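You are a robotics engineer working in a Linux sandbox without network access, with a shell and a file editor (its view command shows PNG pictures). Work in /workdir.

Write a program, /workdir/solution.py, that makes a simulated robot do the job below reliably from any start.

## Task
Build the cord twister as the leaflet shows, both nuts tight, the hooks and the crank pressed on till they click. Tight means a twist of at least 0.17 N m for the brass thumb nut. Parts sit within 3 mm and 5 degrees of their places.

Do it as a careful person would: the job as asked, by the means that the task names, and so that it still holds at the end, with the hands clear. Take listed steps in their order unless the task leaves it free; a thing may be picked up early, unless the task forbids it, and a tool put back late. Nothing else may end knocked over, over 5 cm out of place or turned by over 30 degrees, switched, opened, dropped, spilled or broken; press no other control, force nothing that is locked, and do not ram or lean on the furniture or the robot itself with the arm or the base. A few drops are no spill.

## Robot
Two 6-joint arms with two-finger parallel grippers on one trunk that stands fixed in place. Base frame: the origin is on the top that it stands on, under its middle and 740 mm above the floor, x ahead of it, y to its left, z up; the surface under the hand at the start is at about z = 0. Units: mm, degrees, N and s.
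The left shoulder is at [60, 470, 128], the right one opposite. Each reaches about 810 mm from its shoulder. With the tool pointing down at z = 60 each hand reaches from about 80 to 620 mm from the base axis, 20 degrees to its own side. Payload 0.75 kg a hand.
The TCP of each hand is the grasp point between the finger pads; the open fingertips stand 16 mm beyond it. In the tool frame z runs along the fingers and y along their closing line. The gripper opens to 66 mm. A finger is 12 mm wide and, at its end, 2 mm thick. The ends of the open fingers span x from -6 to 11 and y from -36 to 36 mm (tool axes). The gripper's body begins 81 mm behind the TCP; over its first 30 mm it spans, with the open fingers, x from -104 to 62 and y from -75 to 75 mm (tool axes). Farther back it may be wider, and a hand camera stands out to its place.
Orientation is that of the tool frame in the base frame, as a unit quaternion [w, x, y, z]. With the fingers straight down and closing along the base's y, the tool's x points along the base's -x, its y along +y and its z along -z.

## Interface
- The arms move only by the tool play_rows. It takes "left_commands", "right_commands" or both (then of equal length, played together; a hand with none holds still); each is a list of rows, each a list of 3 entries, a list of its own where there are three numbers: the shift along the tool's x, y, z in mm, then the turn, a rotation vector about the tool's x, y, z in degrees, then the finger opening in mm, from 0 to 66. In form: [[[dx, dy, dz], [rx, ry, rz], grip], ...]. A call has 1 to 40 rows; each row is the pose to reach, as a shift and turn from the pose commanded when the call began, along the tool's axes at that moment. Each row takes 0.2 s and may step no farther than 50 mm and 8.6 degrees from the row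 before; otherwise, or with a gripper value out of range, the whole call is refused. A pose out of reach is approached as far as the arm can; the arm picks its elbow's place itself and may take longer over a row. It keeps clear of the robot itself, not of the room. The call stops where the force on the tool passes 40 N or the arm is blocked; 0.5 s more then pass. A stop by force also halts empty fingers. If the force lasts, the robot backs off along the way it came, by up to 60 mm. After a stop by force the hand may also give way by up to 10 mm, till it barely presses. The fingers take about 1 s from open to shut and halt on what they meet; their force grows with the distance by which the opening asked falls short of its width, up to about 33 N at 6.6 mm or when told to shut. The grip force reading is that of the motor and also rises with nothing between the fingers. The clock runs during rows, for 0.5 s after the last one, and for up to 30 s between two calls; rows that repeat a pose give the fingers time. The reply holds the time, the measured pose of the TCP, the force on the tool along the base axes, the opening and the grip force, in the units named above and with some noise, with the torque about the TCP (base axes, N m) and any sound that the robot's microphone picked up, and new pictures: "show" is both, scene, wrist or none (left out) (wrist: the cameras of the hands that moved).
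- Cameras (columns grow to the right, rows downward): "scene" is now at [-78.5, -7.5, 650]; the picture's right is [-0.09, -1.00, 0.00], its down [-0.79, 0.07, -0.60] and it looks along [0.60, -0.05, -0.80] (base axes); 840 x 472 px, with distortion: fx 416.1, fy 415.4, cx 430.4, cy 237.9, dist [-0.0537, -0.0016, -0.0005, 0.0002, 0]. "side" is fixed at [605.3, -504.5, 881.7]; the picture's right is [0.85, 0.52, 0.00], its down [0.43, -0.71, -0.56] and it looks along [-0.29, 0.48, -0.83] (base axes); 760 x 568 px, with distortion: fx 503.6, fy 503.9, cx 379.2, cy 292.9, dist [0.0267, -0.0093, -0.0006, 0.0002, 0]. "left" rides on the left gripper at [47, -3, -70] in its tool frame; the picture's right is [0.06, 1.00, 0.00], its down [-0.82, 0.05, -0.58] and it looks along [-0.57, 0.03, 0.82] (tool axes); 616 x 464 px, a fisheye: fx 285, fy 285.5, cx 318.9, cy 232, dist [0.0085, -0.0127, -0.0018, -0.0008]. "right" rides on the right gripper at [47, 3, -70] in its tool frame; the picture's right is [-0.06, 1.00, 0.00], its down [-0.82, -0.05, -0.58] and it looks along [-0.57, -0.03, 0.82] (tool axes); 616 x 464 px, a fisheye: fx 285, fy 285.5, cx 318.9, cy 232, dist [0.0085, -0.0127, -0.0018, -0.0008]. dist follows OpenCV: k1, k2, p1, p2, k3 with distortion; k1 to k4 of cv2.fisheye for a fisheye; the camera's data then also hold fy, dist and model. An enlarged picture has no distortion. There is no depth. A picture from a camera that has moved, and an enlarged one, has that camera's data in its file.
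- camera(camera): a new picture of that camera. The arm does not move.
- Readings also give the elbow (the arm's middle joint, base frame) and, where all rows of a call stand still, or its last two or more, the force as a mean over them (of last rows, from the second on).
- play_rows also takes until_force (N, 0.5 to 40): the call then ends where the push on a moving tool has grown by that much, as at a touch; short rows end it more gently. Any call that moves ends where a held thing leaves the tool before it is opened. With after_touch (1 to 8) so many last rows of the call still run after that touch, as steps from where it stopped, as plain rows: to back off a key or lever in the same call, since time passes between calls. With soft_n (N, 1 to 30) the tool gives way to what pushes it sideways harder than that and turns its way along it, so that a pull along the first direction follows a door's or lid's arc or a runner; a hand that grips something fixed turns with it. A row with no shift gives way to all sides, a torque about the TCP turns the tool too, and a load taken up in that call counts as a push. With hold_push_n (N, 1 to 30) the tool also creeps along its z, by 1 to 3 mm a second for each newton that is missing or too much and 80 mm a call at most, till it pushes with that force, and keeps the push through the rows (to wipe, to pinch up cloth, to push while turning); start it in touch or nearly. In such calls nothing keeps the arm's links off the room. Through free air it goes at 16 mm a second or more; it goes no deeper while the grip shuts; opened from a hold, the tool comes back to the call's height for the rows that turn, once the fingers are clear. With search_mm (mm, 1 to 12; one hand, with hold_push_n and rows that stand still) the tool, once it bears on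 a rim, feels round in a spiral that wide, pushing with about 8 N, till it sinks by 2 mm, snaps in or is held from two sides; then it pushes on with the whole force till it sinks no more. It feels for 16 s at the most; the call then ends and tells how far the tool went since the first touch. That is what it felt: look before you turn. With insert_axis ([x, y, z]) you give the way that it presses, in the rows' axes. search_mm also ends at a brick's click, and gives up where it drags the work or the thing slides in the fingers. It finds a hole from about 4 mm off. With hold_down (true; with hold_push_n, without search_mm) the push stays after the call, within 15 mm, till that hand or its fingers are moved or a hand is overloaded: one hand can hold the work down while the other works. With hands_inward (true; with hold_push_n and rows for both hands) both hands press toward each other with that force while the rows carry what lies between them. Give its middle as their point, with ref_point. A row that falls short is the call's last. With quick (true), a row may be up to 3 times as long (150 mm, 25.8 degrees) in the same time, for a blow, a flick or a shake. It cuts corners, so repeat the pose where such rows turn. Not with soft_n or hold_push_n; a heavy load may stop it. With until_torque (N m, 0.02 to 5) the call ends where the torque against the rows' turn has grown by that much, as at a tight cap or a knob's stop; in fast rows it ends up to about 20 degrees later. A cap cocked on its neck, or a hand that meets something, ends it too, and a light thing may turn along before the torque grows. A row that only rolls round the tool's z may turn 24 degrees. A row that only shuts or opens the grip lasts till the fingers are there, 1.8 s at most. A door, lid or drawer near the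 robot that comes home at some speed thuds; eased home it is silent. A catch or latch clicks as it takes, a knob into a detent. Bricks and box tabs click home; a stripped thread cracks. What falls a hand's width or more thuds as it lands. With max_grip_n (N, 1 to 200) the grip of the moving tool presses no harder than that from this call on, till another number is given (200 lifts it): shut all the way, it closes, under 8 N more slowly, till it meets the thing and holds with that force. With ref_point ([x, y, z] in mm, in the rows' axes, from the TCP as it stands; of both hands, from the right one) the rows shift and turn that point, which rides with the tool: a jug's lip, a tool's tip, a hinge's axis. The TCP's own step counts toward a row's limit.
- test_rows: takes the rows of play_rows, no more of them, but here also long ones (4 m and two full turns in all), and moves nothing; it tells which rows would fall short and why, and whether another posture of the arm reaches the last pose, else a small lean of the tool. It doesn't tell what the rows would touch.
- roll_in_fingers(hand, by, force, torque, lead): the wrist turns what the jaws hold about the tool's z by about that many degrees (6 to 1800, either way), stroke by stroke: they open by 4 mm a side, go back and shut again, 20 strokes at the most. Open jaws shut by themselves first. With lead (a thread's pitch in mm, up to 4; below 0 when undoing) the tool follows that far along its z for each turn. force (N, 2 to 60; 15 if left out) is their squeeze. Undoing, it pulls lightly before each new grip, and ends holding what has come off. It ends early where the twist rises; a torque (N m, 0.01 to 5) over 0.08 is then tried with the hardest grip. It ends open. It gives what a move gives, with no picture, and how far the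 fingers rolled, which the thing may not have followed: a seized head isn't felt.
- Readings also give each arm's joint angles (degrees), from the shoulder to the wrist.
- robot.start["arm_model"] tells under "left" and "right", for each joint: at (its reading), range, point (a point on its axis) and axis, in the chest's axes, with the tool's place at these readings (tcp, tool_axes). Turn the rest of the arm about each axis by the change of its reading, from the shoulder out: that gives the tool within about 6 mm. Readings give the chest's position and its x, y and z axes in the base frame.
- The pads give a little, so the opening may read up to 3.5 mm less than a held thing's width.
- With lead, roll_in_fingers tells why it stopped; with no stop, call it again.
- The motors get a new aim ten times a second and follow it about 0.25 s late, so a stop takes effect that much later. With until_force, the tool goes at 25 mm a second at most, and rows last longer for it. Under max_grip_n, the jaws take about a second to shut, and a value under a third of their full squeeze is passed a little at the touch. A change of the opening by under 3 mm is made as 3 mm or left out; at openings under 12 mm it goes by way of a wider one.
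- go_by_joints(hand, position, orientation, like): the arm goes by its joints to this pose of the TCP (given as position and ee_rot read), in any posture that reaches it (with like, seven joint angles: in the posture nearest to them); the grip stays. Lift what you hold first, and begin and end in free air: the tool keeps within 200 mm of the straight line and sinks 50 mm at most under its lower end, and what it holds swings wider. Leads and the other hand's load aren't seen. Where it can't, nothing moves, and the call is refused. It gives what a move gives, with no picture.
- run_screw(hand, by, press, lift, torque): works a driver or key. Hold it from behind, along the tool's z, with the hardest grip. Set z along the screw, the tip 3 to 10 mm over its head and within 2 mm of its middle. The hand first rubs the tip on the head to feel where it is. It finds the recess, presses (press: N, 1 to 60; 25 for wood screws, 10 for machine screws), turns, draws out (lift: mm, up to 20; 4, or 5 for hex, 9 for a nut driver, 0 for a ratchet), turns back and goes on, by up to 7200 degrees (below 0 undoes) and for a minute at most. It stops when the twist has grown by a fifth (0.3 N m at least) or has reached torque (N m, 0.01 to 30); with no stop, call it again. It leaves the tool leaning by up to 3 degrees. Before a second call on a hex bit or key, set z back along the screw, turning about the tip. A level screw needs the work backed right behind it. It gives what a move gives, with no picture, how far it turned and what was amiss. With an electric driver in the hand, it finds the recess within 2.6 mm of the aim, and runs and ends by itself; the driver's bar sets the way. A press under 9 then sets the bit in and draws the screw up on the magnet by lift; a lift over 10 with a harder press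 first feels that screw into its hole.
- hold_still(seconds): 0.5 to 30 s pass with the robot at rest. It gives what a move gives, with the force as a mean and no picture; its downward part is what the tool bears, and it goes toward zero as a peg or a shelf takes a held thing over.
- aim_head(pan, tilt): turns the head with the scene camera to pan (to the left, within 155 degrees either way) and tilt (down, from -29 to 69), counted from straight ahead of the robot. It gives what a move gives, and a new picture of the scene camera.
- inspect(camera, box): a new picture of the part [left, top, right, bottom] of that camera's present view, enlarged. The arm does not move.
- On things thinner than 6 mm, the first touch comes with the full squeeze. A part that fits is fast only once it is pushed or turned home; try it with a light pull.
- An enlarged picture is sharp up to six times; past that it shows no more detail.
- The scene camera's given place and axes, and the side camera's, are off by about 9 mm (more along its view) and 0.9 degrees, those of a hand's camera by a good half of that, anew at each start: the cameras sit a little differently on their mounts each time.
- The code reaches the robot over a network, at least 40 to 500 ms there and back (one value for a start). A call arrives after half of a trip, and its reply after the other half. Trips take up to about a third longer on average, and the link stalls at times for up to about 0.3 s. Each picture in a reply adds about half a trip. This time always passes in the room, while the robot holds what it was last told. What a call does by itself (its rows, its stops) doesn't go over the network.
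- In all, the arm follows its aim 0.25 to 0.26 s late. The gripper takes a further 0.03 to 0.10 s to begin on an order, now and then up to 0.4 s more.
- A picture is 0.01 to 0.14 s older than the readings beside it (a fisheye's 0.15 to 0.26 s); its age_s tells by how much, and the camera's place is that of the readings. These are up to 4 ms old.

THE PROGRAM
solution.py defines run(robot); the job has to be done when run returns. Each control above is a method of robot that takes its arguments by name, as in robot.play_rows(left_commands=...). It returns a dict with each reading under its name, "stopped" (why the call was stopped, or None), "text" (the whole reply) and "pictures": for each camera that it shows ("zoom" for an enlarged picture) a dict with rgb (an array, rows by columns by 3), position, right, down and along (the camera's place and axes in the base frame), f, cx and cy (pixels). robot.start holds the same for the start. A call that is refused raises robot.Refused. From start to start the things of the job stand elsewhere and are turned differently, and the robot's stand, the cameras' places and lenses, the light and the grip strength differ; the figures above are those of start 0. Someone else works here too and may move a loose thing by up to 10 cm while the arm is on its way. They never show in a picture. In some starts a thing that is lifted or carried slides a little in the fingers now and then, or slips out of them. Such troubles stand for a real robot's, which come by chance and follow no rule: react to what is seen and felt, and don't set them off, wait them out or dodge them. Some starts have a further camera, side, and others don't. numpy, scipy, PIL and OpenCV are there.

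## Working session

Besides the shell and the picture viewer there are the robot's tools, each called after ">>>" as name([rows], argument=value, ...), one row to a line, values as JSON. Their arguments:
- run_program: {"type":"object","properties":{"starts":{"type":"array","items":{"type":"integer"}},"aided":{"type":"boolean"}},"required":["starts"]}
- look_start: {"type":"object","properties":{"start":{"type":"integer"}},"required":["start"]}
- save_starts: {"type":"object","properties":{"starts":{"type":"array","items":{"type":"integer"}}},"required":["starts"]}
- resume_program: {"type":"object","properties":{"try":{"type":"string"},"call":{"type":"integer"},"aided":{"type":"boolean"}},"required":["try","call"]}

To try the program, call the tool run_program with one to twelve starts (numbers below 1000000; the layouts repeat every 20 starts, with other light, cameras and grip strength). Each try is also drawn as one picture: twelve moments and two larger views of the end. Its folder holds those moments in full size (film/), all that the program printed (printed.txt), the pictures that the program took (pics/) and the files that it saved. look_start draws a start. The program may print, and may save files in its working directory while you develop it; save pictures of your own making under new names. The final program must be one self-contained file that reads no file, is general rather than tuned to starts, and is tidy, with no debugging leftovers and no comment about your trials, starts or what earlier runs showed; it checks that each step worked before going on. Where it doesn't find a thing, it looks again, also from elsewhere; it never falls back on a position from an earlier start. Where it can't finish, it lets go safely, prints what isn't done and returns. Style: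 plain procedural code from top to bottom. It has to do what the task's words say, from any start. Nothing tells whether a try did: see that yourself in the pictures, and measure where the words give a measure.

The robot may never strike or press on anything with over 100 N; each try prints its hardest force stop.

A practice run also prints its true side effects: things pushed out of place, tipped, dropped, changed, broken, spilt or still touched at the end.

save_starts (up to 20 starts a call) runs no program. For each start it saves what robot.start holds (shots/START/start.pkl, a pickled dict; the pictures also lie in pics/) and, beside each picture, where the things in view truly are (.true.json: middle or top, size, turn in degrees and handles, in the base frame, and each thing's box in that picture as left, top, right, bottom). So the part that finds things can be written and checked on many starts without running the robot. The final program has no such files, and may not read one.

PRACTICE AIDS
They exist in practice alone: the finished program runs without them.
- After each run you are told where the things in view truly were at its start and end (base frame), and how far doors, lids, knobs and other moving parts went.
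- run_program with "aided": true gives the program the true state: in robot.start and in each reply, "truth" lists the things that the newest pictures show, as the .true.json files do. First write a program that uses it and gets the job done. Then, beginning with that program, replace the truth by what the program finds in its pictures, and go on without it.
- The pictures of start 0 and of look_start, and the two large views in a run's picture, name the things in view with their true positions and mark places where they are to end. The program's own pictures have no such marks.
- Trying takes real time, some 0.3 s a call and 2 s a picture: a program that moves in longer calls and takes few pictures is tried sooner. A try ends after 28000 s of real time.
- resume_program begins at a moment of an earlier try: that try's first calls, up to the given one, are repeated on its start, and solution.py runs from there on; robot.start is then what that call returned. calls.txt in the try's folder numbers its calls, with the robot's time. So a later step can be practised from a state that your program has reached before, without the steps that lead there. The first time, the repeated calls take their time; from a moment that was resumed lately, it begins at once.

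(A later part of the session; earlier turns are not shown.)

View /workdir/runs/064_start6001/film.png

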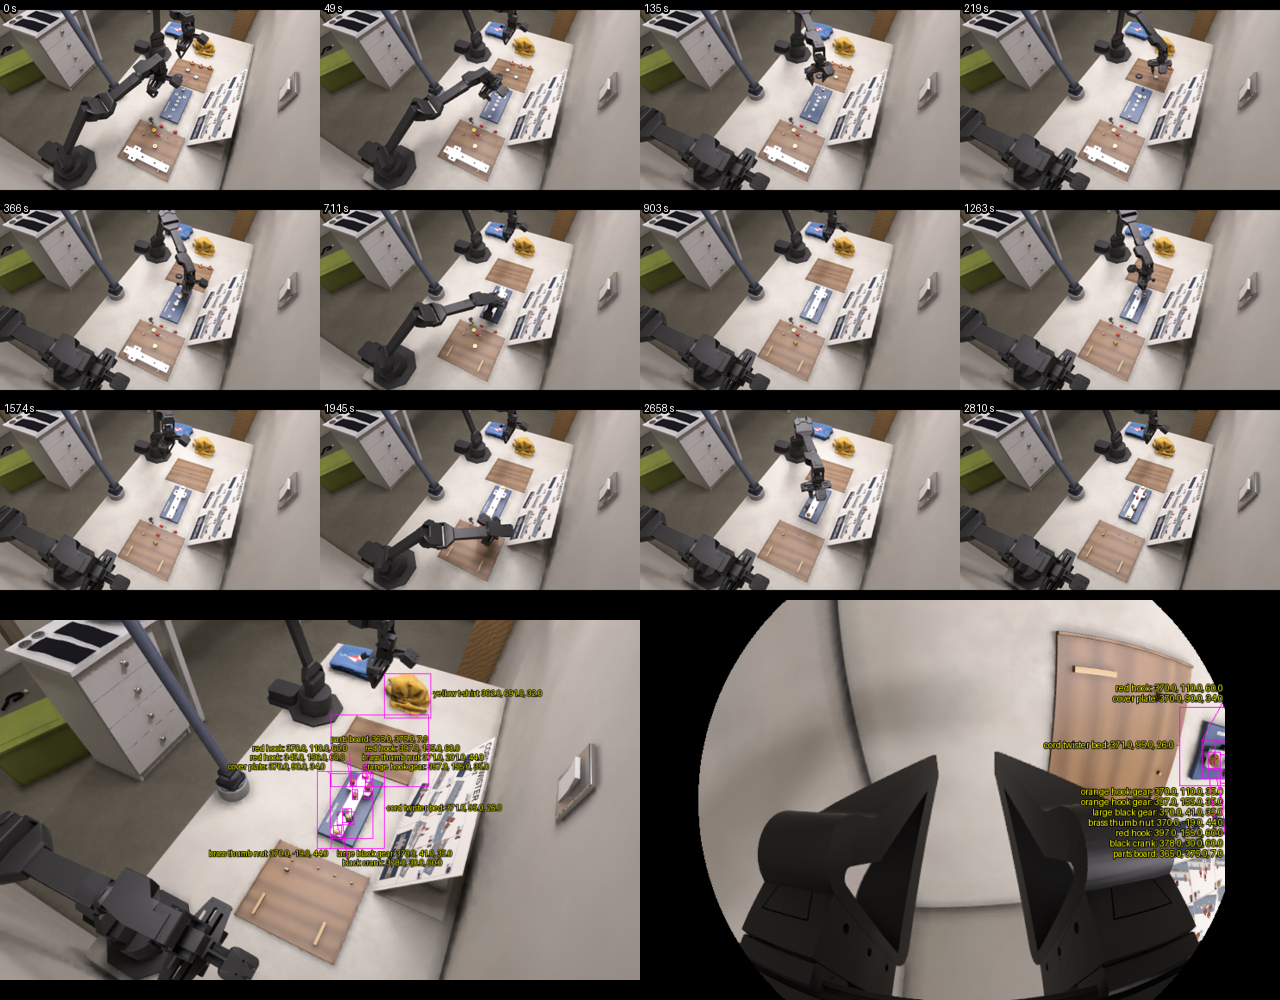

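>>> run_program(starts=[7000,7022,7044,7066,7088,7110,7132,7154,7176,7198])

```text
start 7000: the program ran to its end; ended at 1805 s after 946 calls; force stops 0; side effects: none; picture: runs/065_start7000/film.png
truly, at the start (base frame, mm): cord twister bed middle [339.0, -14.0, 26.0], turned -25.0 degrees; plain white gear middle [384.0, 183.0, 12.0], turned -176.0 degrees; plain white gear middle [309.0, 225.0, 12.0], turned 8.0 degrees; orange hook gear middle [427.0, 367.0, 23.0], turned -110.0 degrees; orange hook gear middle [442.0, 144.0, 20.0], turned -16.0 degrees; orange hook gear middle [413.0, 285.0, 23.0], turned -134.0 degrees; large black gear middle [305.0, 360.0, 23.0], turned 26.0 degrees; cover plate middle [333.0, -371.0, 17.0], turned -5.0 degrees; brass thumb nut middle [409.0, -314.0, 13.0], turned 80.0 degrees; brass thumb nut middle [330.0, -268.0, 13.0], turned -156.0 degrees; red hook middle [306.0, -214.0, 14.0], turned -167.0 degrees; red hook middle [415.0, -196.0, 14.0], turned 34.0 degrees; red hook middle [381.0, -264.0, 14.0], turned 108.0 degrees; black crank middle [229.0, -248.0, 14.0], turned 91.0 degrees; parts board middle [362.0, 278.0, 7.0], turned -91.0 degrees; parts board middle [339.0, -302.0, 10.0], turned -95.0 degrees
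truly, at the end (base frame, mm): cord twister bed middle [336.0, -16.0, 26.0], turned -29.0 degrees; plain white gear middle [350.0, -23.0, 24.0], turned -161.0 degrees; plain white gear middle [297.0, 6.0, 24.0], turned 48.0 degrees; orange hook gear middle [324.0, -8.0, 35.0], turned -149.0 degrees; orange hook gear middle [296.0, 37.0, 35.0], turned -4.0 degrees; orange hook gear middle [271.0, -10.0, 35.0], turned 121.0 degrees; large black gear middle [384.0, -41.0, 35.0], turned -11.0 degrees; cover plate middle [339.0, -16.0, 34.0], turned -29.0 degrees; brass thumb nut middle [436.0, -70.0, 44.0], turned 21.0 degrees; brass thumb nut middle [243.0, 35.0, 44.0], turned 171.0 degrees; red hook middle [324.0, -8.0, 60.0], turned -137.0 degrees; red hook middle [296.0, 37.0, 60.0], turned 33.0 degrees; red hook middle [271.0, -9.0, 60.0], turned 95.0 degrees; black crank middle [373.0, -51.0, 60.0], turned -135.0 degrees; yellow t-shirt middle [362.0, 591.0, 32.0], its own corners (two of the hem, then the upper outer ends) [[441.0, 595.0, 1.0], [369.0, 587.0, 1.0], [313.0, 689.0, 1.0], [417.0, 514.0, 1.0]], the middle of its top edge [278.0, 614.0, 5.0], 20% lying open; parts board middle [339.0, -302.0, 10.0], turned -95.0 degrees
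The cord twister is built.

start 7022: the program ran to its end; ended at 2181 s after 1066 calls; force stops 0; side effects: none; picture: runs/065_start7022/film.png
truly, at the start (base frame, mm): cord twister bed middle [275.0, 29.0, 26.0], turned -105.0 degrees; plain white gear middle [433.0, 313.0, 12.0], turned -53.0 degrees; plain white gear middle [266.0, 234.0, 12.0], turned 75.0 degrees; orange hook gear middle [316.0, 326.0, 23.0], turned -140.0 degrees; orange hook gear middle [411.0, 207.0, 23.0], turned -170.0 degrees; orange hook gear middle [375.0, 343.0, 23.0], turned -101.0 degrees; large black gear middle [255.0, 398.0, 23.0], turned 27.0 degrees; cover plate middle [301.0, -343.0, 17.0], turned -2.0 degrees; brass thumb nut middle [297.0, -266.0, 13.0], turned -108.0 degrees; brass thumb nut middle [354.0, -149.0, 11.0], turned -175.0 degrees; red hook middle [459.0, -203.0, 8.0], turned -168.0 degrees; red hook middle [420.0, -272.0, 14.0], turned 7.0 degrees; red hook middle [284.0, -178.0, 14.0], turned 45.0 degrees; black crank middle [179.0, -199.0, 16.0], turned 147.0 degrees; leaflet middle [579.0, 15.0, 133.0], turned -91.0 degrees; parts board middle [315.0, 325.0, 7.0], turned -90.0 degrees
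truly, at the end (base frame, mm): cord twister bed middle [272.0, 31.0, 26.0], turned -104.0 degrees; plain white gear middle [268.0, 15.0, 24.0], turned 1.0 degrees; plain white gear middle [282.0, 74.0, 24.0], turned 31.0 degrees; orange hook gear middle [275.0, 45.0, 35.0], turned 136.0 degrees; orange hook gear middle [312.0, 83.0, 35.0], turned -105.0 degrees; orange hook gear middle [261.0, 95.0, 35.0], turned -133.0 degrees; large black gear middle [259.0, -21.0, 35.0], turned -21.0 degrees; cover plate middle [272.0, 28.0, 34.0], turned -104.0 degrees; brass thumb nut middle [244.0, -80.0, 44.0], turned -169.0 degrees; brass thumb nut middle [297.0, 134.0, 44.0], turned -145.0 degrees; red hook middle [275.0, 45.0, 60.0], turned -108.0 degrees; red hook middle [312.0, 83.0, 60.0], turned -155.0 degrees; red hook middle [261.0, 96.0, 60.0], turned 72.0 degrees; black crank middle [268.0, -32.0, 60.0], turned -49.0 degrees; parts board middle [315.0, 326.0, 7.0], turned -90.0 degrees; yellow t-shirt middle [312.0, 641.0, 32.0], its own corners (two of the hem, then the upper outer ends) [[391.0, 645.0, 1.0], [319.0, 637.0, 1.0], [263.0, 739.0, 1.0], [367.0, 564.0, 1.0]], the middle of its top edge [228.0, 664.0, 5.0], 20% lying open
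The cord twister is built.

start 7044: the program ran to its end; ended at 2035 s after 1073 calls; force stops 0; side effects: none; picture: runs/065_start7044/film.png
truly, at the start (base frame, mm): cord twister bed middle [316.0, 38.0, 26.0], turned 172.0 degrees; plain white gear middle [382.0, 186.0, 12.0], turned -95.0 degrees; plain white gear middle [332.0, 211.0, 12.0], turned -7.0 degrees; orange hook gear middle [345.0, 403.0, 21.0], turned -89.0 degrees; orange hook gear middle [434.0, 187.0, 23.0], turned -164.0 degrees; orange hook gear middle [519.0, 410.0, 17.0], turned 89.0 degrees; large black gear middle [333.0, 287.0, 23.0], turned -30.0 degrees; cover plate middle [365.0, -385.0, 17.0], turned 0.0 degrees; brass thumb nut middle [460.0, -290.0, 13.0], turned -90.0 degrees; brass thumb nut middle [463.0, -181.0, 7.0], turned -155.0 degrees; red hook middle [316.0, -307.0, 14.0], turned 76.0 degrees; red hook middle [417.0, -313.0, 14.0], turned 93.0 degrees; red hook middle [373.0, -288.0, 14.0], turned -61.0 degrees; black crank middle [176.0, -225.0, 8.0], turned -157.0 degrees; parts board middle [365.0, 275.0, 7.0], turned -90.0 degrees; leaflet middle [627.0, 78.0, 133.0], turned -91.0 degrees
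truly, at the end (base frame, mm): cord twister bed middle [315.0, 44.0, 26.0], turned 173.0 degrees; plain white gear middle [300.0, 45.0, 24.0], turned -52.0 degrees; plain white gear middle [360.0, 38.0, 24.0], turned 68.0 degrees; orange hook gear middle [372.0, 10.0, 35.0], turned 113.0 degrees; orange hook gear middle [378.0, 63.0, 35.0], turned -157.0 degrees; orange hook gear middle [330.0, 42.0, 35.0], turned 83.0 degrees; large black gear middle [262.0, 50.0, 35.0], turned -66.0 degrees; cover plate middle [312.0, 45.0, 34.0], turned 173.0 degrees; brass thumb nut middle [420.0, 31.0, 44.0], turned -138.0 degrees; brass thumb nut middle [202.0, 57.0, 44.0], turned 173.0 degrees; red hook middle [378.0, 63.0, 60.0], turned 155.0 degrees; red hook middle [372.0, 10.0, 60.0], turned -69.0 degrees; red hook middle [330.0, 42.0, 60.0], turned 115.0 degrees; black crank middle [275.0, 44.0, 60.0], turned -24.0 degrees; yellow t-shirt middle [362.0, 591.0, 32.0], its own corners (two of the hem, then the upper outer ends) [[441.0, 596.0, 1.0], [369.0, 587.0, 1.0], [312.0, 689.0, 1.0], [417.0, 514.0, 1.0]], the middle of its top edge [278.0, 614.0, 5.0], 20% lying open; parts board middle [365.0, -315.0, 10.0], turned -90.0 degrees
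The cord twister is built.

start 7066: the program ran to its end; ended at 2124 s after 1115 calls; force stops 0; side effects: none; picture: runs/065_start7066/film.png
truly, at the start (base frame, mm): cord twister bed middle [313.0, 45.0, 26.0], turned -158.0 degrees; plain white gear middle [418.0, 310.0, 12.0], turned 147.0 degrees; plain white gear middle [383.0, 230.0, 12.0], turned -144.0 degrees; orange hook gear middle [304.0, 304.0, 23.0], turned 132.0 degrees; orange hook gear middle [443.0, 230.0, 23.0], turned -92.0 degrees; orange hook gear middle [465.0, 378.0, 23.0], turned 37.0 degrees; large black gear middle [301.0, 410.0, 23.0], turned -63.0 degrees; cover plate middle [352.0, -342.0, 17.0], turned 0.0 degrees; brass thumb nut middle [323.0, -272.0, 13.0], turned 171.0 degrees; brass thumb nut middle [503.0, -221.0, 9.0], turned -95.0 degrees; red hook middle [445.0, -150.0, 8.0], turned 15.0 degrees; red hook middle [433.0, -196.0, 14.0], turned -30.0 degrees; red hook middle [514.0, -291.0, 8.0], turned -46.0 degrees; black crank middle [225.0, -221.0, 16.0], turned -135.0 degrees; parts board middle [360.0, 308.0, 7.0], turned -92.0 degrees; parts board middle [352.0, -272.0, 10.0], turned -90.0 degrees
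truly, at the end (base frame, mm): cord twister bed middle [310.0, 50.0, 26.0], turned -158.0 degrees; plain white gear middle [353.0, 66.0, 24.0], turned 157.0 degrees; plain white gear middle [296.0, 44.0, 24.0], turned -143.0 degrees; orange hook gear middle [324.0, 55.0, 35.0], turned 171.0 degrees; orange hook gear middle [357.0, 97.0, 35.0], turned -98.0 degrees; orange hook gear middle [376.0, 48.0, 35.0], turned -7.0 degrees; large black gear middle [261.0, 30.0, 35.0], turned -118.0 degrees; cover plate middle [307.0, 50.0, 34.0], turned -158.0 degrees; brass thumb nut middle [409.0, 89.0, 44.0], turned 169.0 degrees; brass thumb nut middle [204.0, 8.0, 44.0], turned 75.0 degrees; red hook middle [324.0, 55.0, 60.0], turned 93.0 degrees; red hook middle [357.0, 97.0, 60.0], turned 88.0 degrees; red hook middle [376.0, 48.0, 60.0], turned -171.0 degrees; black crank middle [259.0, 16.0, 60.0], turned -96.0 degrees; parts board middle [359.0, 308.0, 7.0], turned -92.0 degrees; yellow t-shirt middle [362.0, 641.0, 32.0], its own corners (two of the hem, then the upper outer ends) [[441.0, 646.0, 1.0], [369.0, 637.0, 1.0], [312.0, 739.0, 1.0], [417.0, 564.0, 1.0]], the middle of its top edge [278.0, 664.0, 5.0], 20% lying open
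The cord twister is built.

start 7088: the program ran to its end; ended at 1988 s after 1064 calls; force stops 0; side effects: none; picture: runs/065_start7088/film.png
truly, at the start (base frame, mm): cord twister bed middle [264.0, -11.0, 26.0], turned -17.0 degrees; plain white gear middle [418.0, 402.0, 10.0], turned 0.0 degrees; plain white gear middle [382.0, 172.0, 12.0], turned 17.0 degrees; orange hook gear middle [400.0, 350.0, 23.0], turned -90.0 degrees; orange hook gear middle [271.0, 284.0, 23.0], turned 19.0 degrees; orange hook gear middle [378.0, 282.0, 23.0], turned -30.0 degrees; large black gear middle [283.0, 349.0, 23.0], turned 18.0 degrees; cover plate middle [315.0, -385.0, 17.0], turned 0.0 degrees; brass thumb nut middle [430.0, -248.0, 13.0], turned -23.0 degrees; brass thumb nut middle [274.0, -201.0, 13.0], turned 30.0 degrees; red hook middle [300.0, -314.0, 14.0], turned -166.0 degrees; red hook middle [332.0, -194.0, 14.0], turned -31.0 degrees; red hook middle [312.0, -276.0, 14.0], turned 74.0 degrees; black crank middle [54.0, -189.0, 8.0], turned -162.0 degrees; parts board middle [315.0, 275.0, 7.0], turned -90.0 degrees; parts board middle [315.0, -315.0, 10.0], turned -90.0 degrees
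truly, at the end (base frame, mm): cord twister bed middle [263.0, -9.0, 26.0], turned -19.0 degrees; plain white gear middle [278.0, -15.0, 24.0], turned -64.0 degrees; plain white gear middle [221.0, 6.0, 24.0], turned -63.0 degrees; orange hook gear middle [198.0, -14.0, 35.0], turned -169.0 degrees; orange hook gear middle [250.0, -4.0, 35.0], turned 11.0 degrees; orange hook gear middle [216.0, 36.0, 35.0], turned -86.0 degrees; large black gear middle [314.0, -27.0, 35.0], turned -19.0 degrees; cover plate middle [267.0, -9.0, 34.0], turned -19.0 degrees; brass thumb nut middle [163.0, 26.0, 44.0], turned -42.0 degrees; brass thumb nut middle [371.0, -47.0, 44.0], turned 32.0 degrees; red hook middle [215.0, 36.0, 60.0], turned -180.0 degrees; red hook middle [198.0, -14.0, 60.0], turned -135.0 degrees; red hook middle [250.0, -4.0, 60.0], turned -107.0 degrees; black crank middle [325.0, -36.0, 60.0], turned -38.0 degrees; yellow t-shirt middle [312.0, 591.0, 32.0], its own corners (two of the hem, then the upper outer ends) [[391.0, 595.0, 1.0], [319.0, 587.0, 1.0], [263.0, 689.0, 1.0], [367.0, 514.0, 1.0]], the middle of its top edge [228.0, 614.0, 5.0], 20% lying open; parts board middle [315.0, -315.0, 10.0], turned -90.0 degrees
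The cord twister is built.

start 7110: the program ran to its end; ended at 2143 s after 1069 calls; force stops 0; side effects: none; picture: runs/065_start7110/film.png
truly, at the start (base frame, mm): cord twister bed middle [280.0, -13.0, 26.0], turned -36.0 degrees; plain white gear middle [392.0, 403.0, 10.0], turned -167.0 degrees; plain white gear middle [342.0, 227.0, 12.0], turned -179.0 degrees; orange hook gear middle [409.0, 330.0, 23.0], turned 25.0 degrees; orange hook gear middle [287.0, 220.0, 23.0], turned 27.0 degrees; orange hook gear middle [418.0, 213.0, 23.0], turned 12.0 degrees; large black gear middle [267.0, 339.0, 23.0], turned 87.0 degrees; cover plate middle [315.0, -385.0, 17.0], turned 0.0 degrees; brass thumb nut middle [431.0, -182.0, 7.0], turned -156.0 degrees; brass thumb nut middle [263.0, -241.0, 13.0], turned -155.0 degrees; red hook middle [270.0, -280.0, 14.0], turned 139.0 degrees; red hook middle [443.0, -251.0, 14.0], turned 37.0 degrees; red hook middle [375.0, -244.0, 14.0], turned 78.0 degrees; black crank middle [231.0, -297.0, 14.0], turned 157.0 degrees; parts board middle [315.0, 275.0, 7.0], turned -90.0 degrees; leaflet middle [570.0, -20.0, 133.0], turned -90.0 degrees
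truly, at the end (base frame, mm): cord twister bed middle [280.0, -12.0, 26.0], turned -39.0 degrees; plain white gear middle [292.0, -21.0, 24.0], turned 32.0 degrees; plain white gear middle [244.0, 16.0, 24.0], turned -179.0 degrees; orange hook gear middle [249.0, 46.0, 35.0], turned -7.0 degrees; orange hook gear middle [268.0, -2.0, 35.0], turned 30.0 degrees; orange hook gear middle [216.0, 6.0, 35.0], turned -97.0 degrees; large black gear middle [322.0, -45.0, 35.0], turned 63.0 degrees; cover plate middle [283.0, -14.0, 34.0], turned -39.0 degrees; brass thumb nut middle [369.0, -83.0, 44.0], turned 106.0 degrees; brass thumb nut middle [197.0, 54.0, 44.0], turned -124.0 degrees; red hook middle [268.0, -3.0, 60.0], turned -96.0 degrees; red hook middle [249.0, 46.0, 60.0], turned 50.0 degrees; red hook middle [216.0, 6.0, 60.0], turned 34.0 degrees; black crank middle [333.0, -54.0, 60.0], turned -38.0 degrees; yellow t-shirt middle [312.0, 591.0, 32.0], its own corners (two of the hem, then the upper outer ends) [[391.0, 595.0, 1.0], [319.0, 587.0, 1.0], [262.0, 689.0, 1.0], [367.0, 514.0, 1.0]], the middle of its top edge [228.0, 614.0, 5.0], 20% lying open; parts board middle [312.0, -316.0, 10.0], turned -90.0 degrees
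The cord twister is built.

start 7132: the program ran to its end; ended at 1983 s after 1040 calls; force stops 0; side effects: none; picture: runs/065_start7132/film.png
truly, at the start (base frame, mm): cord twister bed middle [360.0, 76.0, 26.0], turned 22.0 degrees; plain white gear middle [438.0, 214.0, 12.0], turned -8.0 degrees; plain white gear middle [470.0, 397.0, 12.0], turned 171.0 degrees; orange hook gear middle [369.0, 439.0, 23.0], turned 81.0 degrees; orange hook gear middle [313.0, 219.0, 23.0], turned -156.0 degrees; orange hook gear middle [312.0, 327.0, 23.0], turned 130.0 degrees; large black gear middle [380.0, 362.0, 23.0], turned -79.0 degrees; cover plate middle [350.0, -350.0, 17.0], turned -6.0 degrees; brass thumb nut middle [490.0, -135.0, 7.0], turned -93.0 degrees; brass thumb nut middle [331.0, -225.0, 13.0], turned -81.0 degrees; red hook middle [435.0, -262.0, 14.0], turned -82.0 degrees; red hook middle [387.0, -173.0, 14.0], turned -178.0 degrees; red hook middle [334.0, -183.0, 14.0], turned 27.0 degrees; black crank middle [252.0, -144.0, 12.0], turned 139.0 degrees; parts board middle [365.0, 325.0, 7.0], turned -90.0 degrees; parts board middle [357.0, -280.0, 10.0], turned -96.0 degrees
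truly, at the end (base frame, mm): cord twister bed middle [355.0, 84.0, 26.0], turned 22.0 degrees; plain white gear middle [369.0, 90.0, 24.0], turned -25.0 degrees; plain white gear middle [313.0, 67.0, 24.0], turned 67.0 degrees; orange hook gear middle [289.0, 87.0, 35.0], turned 21.0 degrees; orange hook gear middle [309.0, 38.0, 35.0], turned 173.0 degrees; orange hook gear middle [341.0, 79.0, 35.0], turned 170.0 degrees; large black gear middle [405.0, 104.0, 35.0], turned -98.0 degrees; cover plate middle [359.0, 87.0, 34.0], turned 22.0 degrees; brass thumb nut middle [460.0, 126.0, 44.0], turned -156.0 degrees; brass thumb nut middle [256.0, 45.0, 44.0], turned -108.0 degrees; red hook middle [289.0, 87.0, 60.0], turned 75.0 degrees; red hook middle [308.0, 38.0, 60.0], turned -161.0 degrees; red hook middle [341.0, 79.0, 60.0], turned 177.0 degrees; black crank middle [416.0, 96.0, 60.0], turned -35.0 degrees; parts board middle [362.0, 325.0, 7.0], turned -89.0 degrees; yellow t-shirt middle [362.0, 641.0, 32.0], its own corners (two of the hem, then the upper outer ends) [[441.0, 646.0, 1.0], [369.0, 637.0, 1.0], [312.0, 739.0, 1.0], [417.0, 564.0, 1.0]], the middle of its top edge [278.0, 664.0, 5.0], 20% lying open
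The cord twister is built.

start 7154: the program ran to its end; ended at 2088 s after 1112 calls; force stops 0; side effects: none; picture: runs/065_start7154/film.png
truly, at the start (base frame, mm): cord twister bed middle [278.0, 53.0, 26.0], turned -4.0 degrees; plain white gear middle [265.0, 235.0, 12.0], turned -69.0 degrees; plain white gear middle [374.0, 213.0, 12.0], turned -124.0 degrees; orange hook gear middle [342.0, 352.0, 23.0], turned 139.0 degrees; orange hook gear middle [421.0, 382.0, 23.0], turned 136.0 degrees; orange hook gear middle [299.0, 145.0, 21.0], turned 176.0 degrees; large black gear middle [257.0, 320.0, 23.0], turned 86.0 degrees; cover plate middle [315.0, -385.0, 17.0], turned 0.0 degrees; brass thumb nut middle [378.0, -186.0, 9.0], turned -113.0 degrees; brass thumb nut middle [372.0, -284.0, 13.0], turned -84.0 degrees; red hook middle [315.0, -318.0, 14.0], turned 109.0 degrees; red hook middle [433.0, -191.0, 8.0], turned 34.0 degrees; red hook middle [292.0, -218.0, 14.0], turned 50.0 degrees; black crank middle [241.0, -307.0, 14.0], turned -106.0 degrees; parts board middle [315.0, 275.0, 7.0], turned -90.0 degrees; leaflet middle [576.0, -12.0, 133.0], turned -90.0 degrees
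truly, at the end (base frame, mm): cord twister bed middle [277.0, 61.0, 26.0], turned -2.0 degrees; plain white gear middle [232.0, 63.0, 24.0], turned -77.0 degrees; plain white gear middle [293.0, 60.0, 24.0], turned -167.0 degrees; orange hook gear middle [263.0, 62.0, 35.0], turned 145.0 degrees; orange hook gear middle [216.0, 37.0, 35.0], turned 27.0 degrees; orange hook gear middle [218.0, 90.0, 35.0], turned -153.0 degrees; large black gear middle [331.0, 59.0, 35.0], turned 78.0 degrees; cover plate middle [282.0, 62.0, 34.0], turned -2.0 degrees; brass thumb nut middle [391.0, 56.0, 44.0], turned -146.0 degrees; brass thumb nut middle [171.0, 65.0, 44.0], turned -101.0 degrees; red hook middle [216.0, 37.0, 60.0], turned 116.0 degrees; red hook middle [263.0, 62.0, 60.0], turned -116.0 degrees; red hook middle [218.0, 90.0, 60.0], turned 63.0 degrees; black crank middle [343.0, 51.0, 60.0], turned -34.0 degrees; yellow t-shirt middle [312.0, 591.0, 32.0], its own corners (two of the hem, then the upper outer ends) [[391.0, 595.0, 1.0], [319.0, 587.0, 1.0], [263.0, 689.0, 1.0], [367.0, 514.0, 1.0]], the middle of its top edge [228.0, 614.0, 5.0], 20% lying open; parts board middle [315.0, -315.0, 10.0], turned -90.0 degrees
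The cord twister is built.

start 7176: the program ran to its end; ended at 2155 s after 1115 calls; force stops 0; side effects: none; picture: runs/065_start7176/film.png
truly, at the start (base frame, mm): cord twister bed middle [309.0, 32.0, 26.0], turned -1.0 degrees; plain white gear middle [359.0, 351.0, 12.0], turned -169.0 degrees; plain white gear middle [408.0, 503.0, 10.0], turned -83.0 degrees; orange hook gear middle [250.0, 353.0, 23.0], turned -23.0 degrees; orange hook gear middle [377.0, 271.0, 23.0], turned -163.0 degrees; orange hook gear middle [435.0, 242.0, 20.0], turned -179.0 degrees; large black gear middle [309.0, 244.0, 21.0], turned 38.0 degrees; cover plate middle [282.0, -298.0, 17.0], turned -1.0 degrees; brass thumb nut middle [275.0, -181.0, 13.0], turned -161.0 degrees; brass thumb nut middle [363.0, -211.0, 13.0], turned -27.0 degrees; red hook middle [484.0, -171.0, 8.0], turned -79.0 degrees; red hook middle [388.0, -123.0, 14.0], turned -116.0 degrees; red hook middle [402.0, -198.0, 14.0], turned 101.0 degrees; black crank middle [165.0, -108.0, 16.0], turned -147.0 degrees; parts board middle [283.0, -228.0, 10.0], turned -91.0 degrees; parts board middle [315.0, 375.0, 7.0], turned -90.0 degrees
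truly, at the end (base frame, mm): cord twister bed middle [308.0, 36.0, 26.0], turned -1.0 degrees; plain white gear middle [263.0, 36.0, 24.0], turned 164.0 degrees; plain white gear middle [324.0, 35.0, 24.0], turned 164.0 degrees; orange hook gear middle [294.0, 36.0, 35.0], turned -1.0 degrees; orange hook gear middle [248.0, 11.0, 35.0], turned 120.0 degrees; orange hook gear middle [249.0, 64.0, 35.0], turned -150.0 degrees; large black gear middle [362.0, 35.0, 35.0], turned 78.0 degrees; cover plate middle [313.0, 37.0, 34.0], turned -1.0 degrees; brass thumb nut middle [422.0, 34.0, 44.0], turned 138.0 degrees; brass thumb nut middle [202.0, 38.0, 44.0], turned 1.0 degrees; red hook middle [294.0, 36.0, 60.0], turned -142.0 degrees; red hook middle [248.0, 11.0, 60.0], turned -151.0 degrees; red hook middle [249.0, 64.0, 60.0], turned -147.0 degrees; black crank middle [352.0, 25.0, 60.0], turned -137.0 degrees; parts board middle [315.0, 375.0, 7.0], turned -90.0 degrees; parts board middle [284.0, -228.0, 10.0], turned -91.0 degrees
The cord twister is built.

start 7198: the program ran to its end; ended at 2463 s after 1078 calls; force stops 0; side effects: none; picture: runs/065_start7198/film.png
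truly, at the start (base frame, mm): cord twister bed middle [262.0, 29.0, 26.0], turned 11.0 degrees; plain white gear middle [332.0, 192.0, 12.0], turned -23.0 degrees; plain white gear middle [381.0, 343.0, 12.0], turned -82.0 degrees; orange hook gear middle [400.0, 415.0, 22.0], turned 67.0 degrees; orange hook gear middle [272.0, 163.0, 23.0], turned -116.0 degrees; orange hook gear middle [267.0, 238.0, 23.0], turned 74.0 degrees; large black gear middle [305.0, 358.0, 23.0], turned -87.0 degrees; cover plate middle [314.0, -398.0, 17.0], turned -1.0 degrees; brass thumb nut middle [267.0, -181.0, 7.0], turned 176.0 degrees; brass thumb nut middle [255.0, -264.0, 13.0], turned 52.0 degrees; red hook middle [337.0, -302.0, 14.0], turned 56.0 degrees; red hook middle [313.0, -226.0, 14.0], turned -39.0 degrees; red hook middle [465.0, -354.0, 8.0], turned 176.0 degrees; black crank middle [181.0, -250.0, 16.0], turned 178.0 degrees; parts board middle [309.0, 283.0, 7.0], turned -87.0 degrees; leaflet middle [570.0, -20.0, 133.0], turned -90.0 degrees
truly, at the end (base frame, mm): cord twister bed middle [262.0, 33.0, 26.0], turned 12.0 degrees; plain white gear middle [218.0, 24.0, 24.0], turned -62.0 degrees; plain white gear middle [277.0, 36.0, 24.0], turned -63.0 degrees; orange hook gear middle [198.0, 47.0, 35.0], turned 70.0 degrees; orange hook gear middle [208.0, -5.0, 35.0], turned -168.0 degrees; orange hook gear middle [247.0, 30.0, 35.0], turned 98.0 degrees; large black gear middle [314.0, 44.0, 35.0], turned -128.0 degrees; cover plate middle [266.0, 35.0, 34.0], turned 12.0 degrees; brass thumb nut middle [158.0, 11.0, 44.0], turned 166.0 degrees; brass thumb nut middle [373.0, 56.0, 44.0], turned -173.0 degrees; red hook middle [208.0, -5.0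, 60.0], turned 102.0 degrees; red hook middle [198.0, 47.0, 60.0], turned -103.0 degrees; red hook middle [247.0, 30.0, 60.0], turned -135.0 degrees; black crank middle [304.0, 53.0, 60.0], turned 136.0 degrees; yellow t-shirt middle [312.0, 591.0, 32.0], its own corners (two of the hem, then the upper outer ends) [[391.0, 595.0, 1.0], [319.0, 587.0, 1.0], [262.0, 689.0, 1.0], [367.0, 514.0, 1.0]], the middle of its top edge [228.0, 614.0, 5.0], 20% lying open; parts board middle [313.0, -328.0, 10.0], turned -90.0 degrees
The cord twister is built.
```

```bash
cd /workdir; cmp solution.py final_064.py && cmp solution.py runs/065_start7198/solution.py && echo same; python3 -c "import solution"; grep -nE "^(import|from) " solution.py; grep -nE "open\(|pickle|truth|TODO|np\.load|imwrite|imread" solution.py; grep -n "print(" solution.py; grep -n "#" solution.py | grep -v -- "-----" | cut -c1-170; cat runs/06[45]_*/printed.txt | sort | uniq -c
```

```text
same
7:from types import SimpleNamespace
9:import cv2
10:import numpy as np
11:from scipy.optimize import least_squares
12:from scipy.spatial.transform import Rotation
1731:            print("The cord twister's bed was not found.")
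1733:        print("The robot refused a call:", refusal)
1736:    print("Not done: " + ", ".join(undone) if undone else "The cord twister is built.")
94:# A shape is a list of layers: convex pieces, and the colour channel in which they are bright.
95:# Each layer hides those before it; one without a channel does nothing else. A flat layer faces away from the first.
132:# The bed and the places on it, in a frame on the table under its middle.
163:# A kind of part, in a frame at the bottom of its bore:
164:#   columns  upright cylinders (x, y, radius, top) that hold it
165:#   paint    the channel that shows it, as a spot of radius `spot` round the point `middle`
166:#   rests    the ways in which it may lie, and size how much of the table a close view of it takes in
167:#   period   the turn after which it looks the same
168:#   grip     the point that the pads hold, the tips reaching `depth` beyond it
169:#   lines    the directions in which the fingers may close on it; none if it is round there
170:#   width    what the fingers read there, and opening how far they open for it
171:#   entry    the height at which its bore meets its pin, and seat where it ends
219:# Other holds (grip, depth, lines, width) by which a part that lies against something can be laid elsewhere.
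231:# A finger from its tip, and the gripper's body from between the tips, along the tool's axes.
514:WALL = -575.0  # the right arm's stand reaches this far, and the wall may be just behind it
947:                     (0, 40, 0, 220), (-140, -20, 0, 220), (140, -20, 0, 220)]  # turn, pitch, lean, distance
1367:# A push slides a part that has missed its pin away from the shoulder, so the tries after a miss begin nearer to it.
1521:TIGHT = 0.27  # N m as read: the 0.17 that is asked for, the wrist's own friction and a margin
     20 The cord twister is built.
```

View /workdir/runs/065_start7198/film.png

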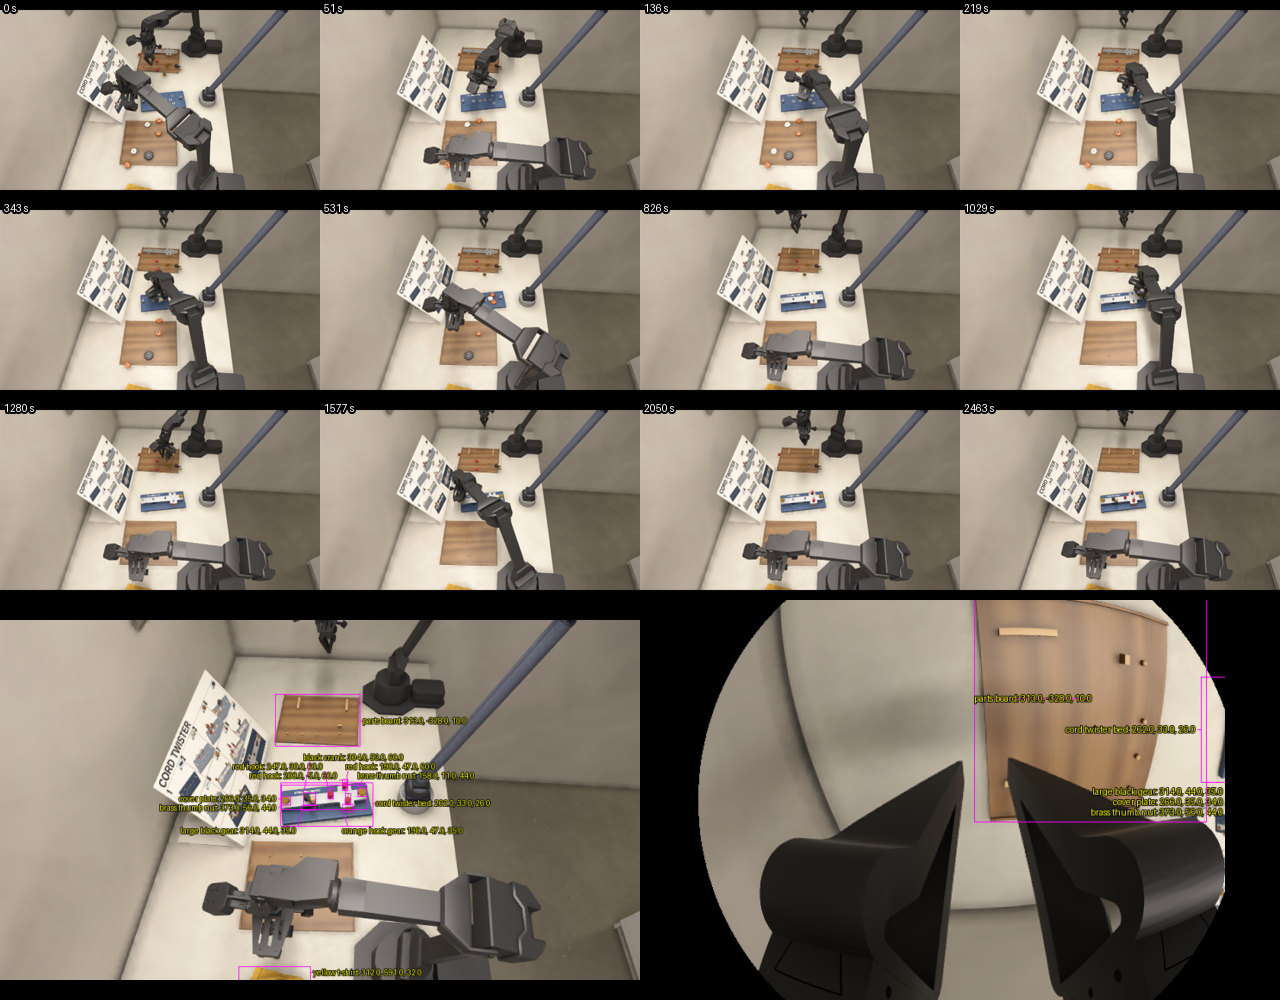

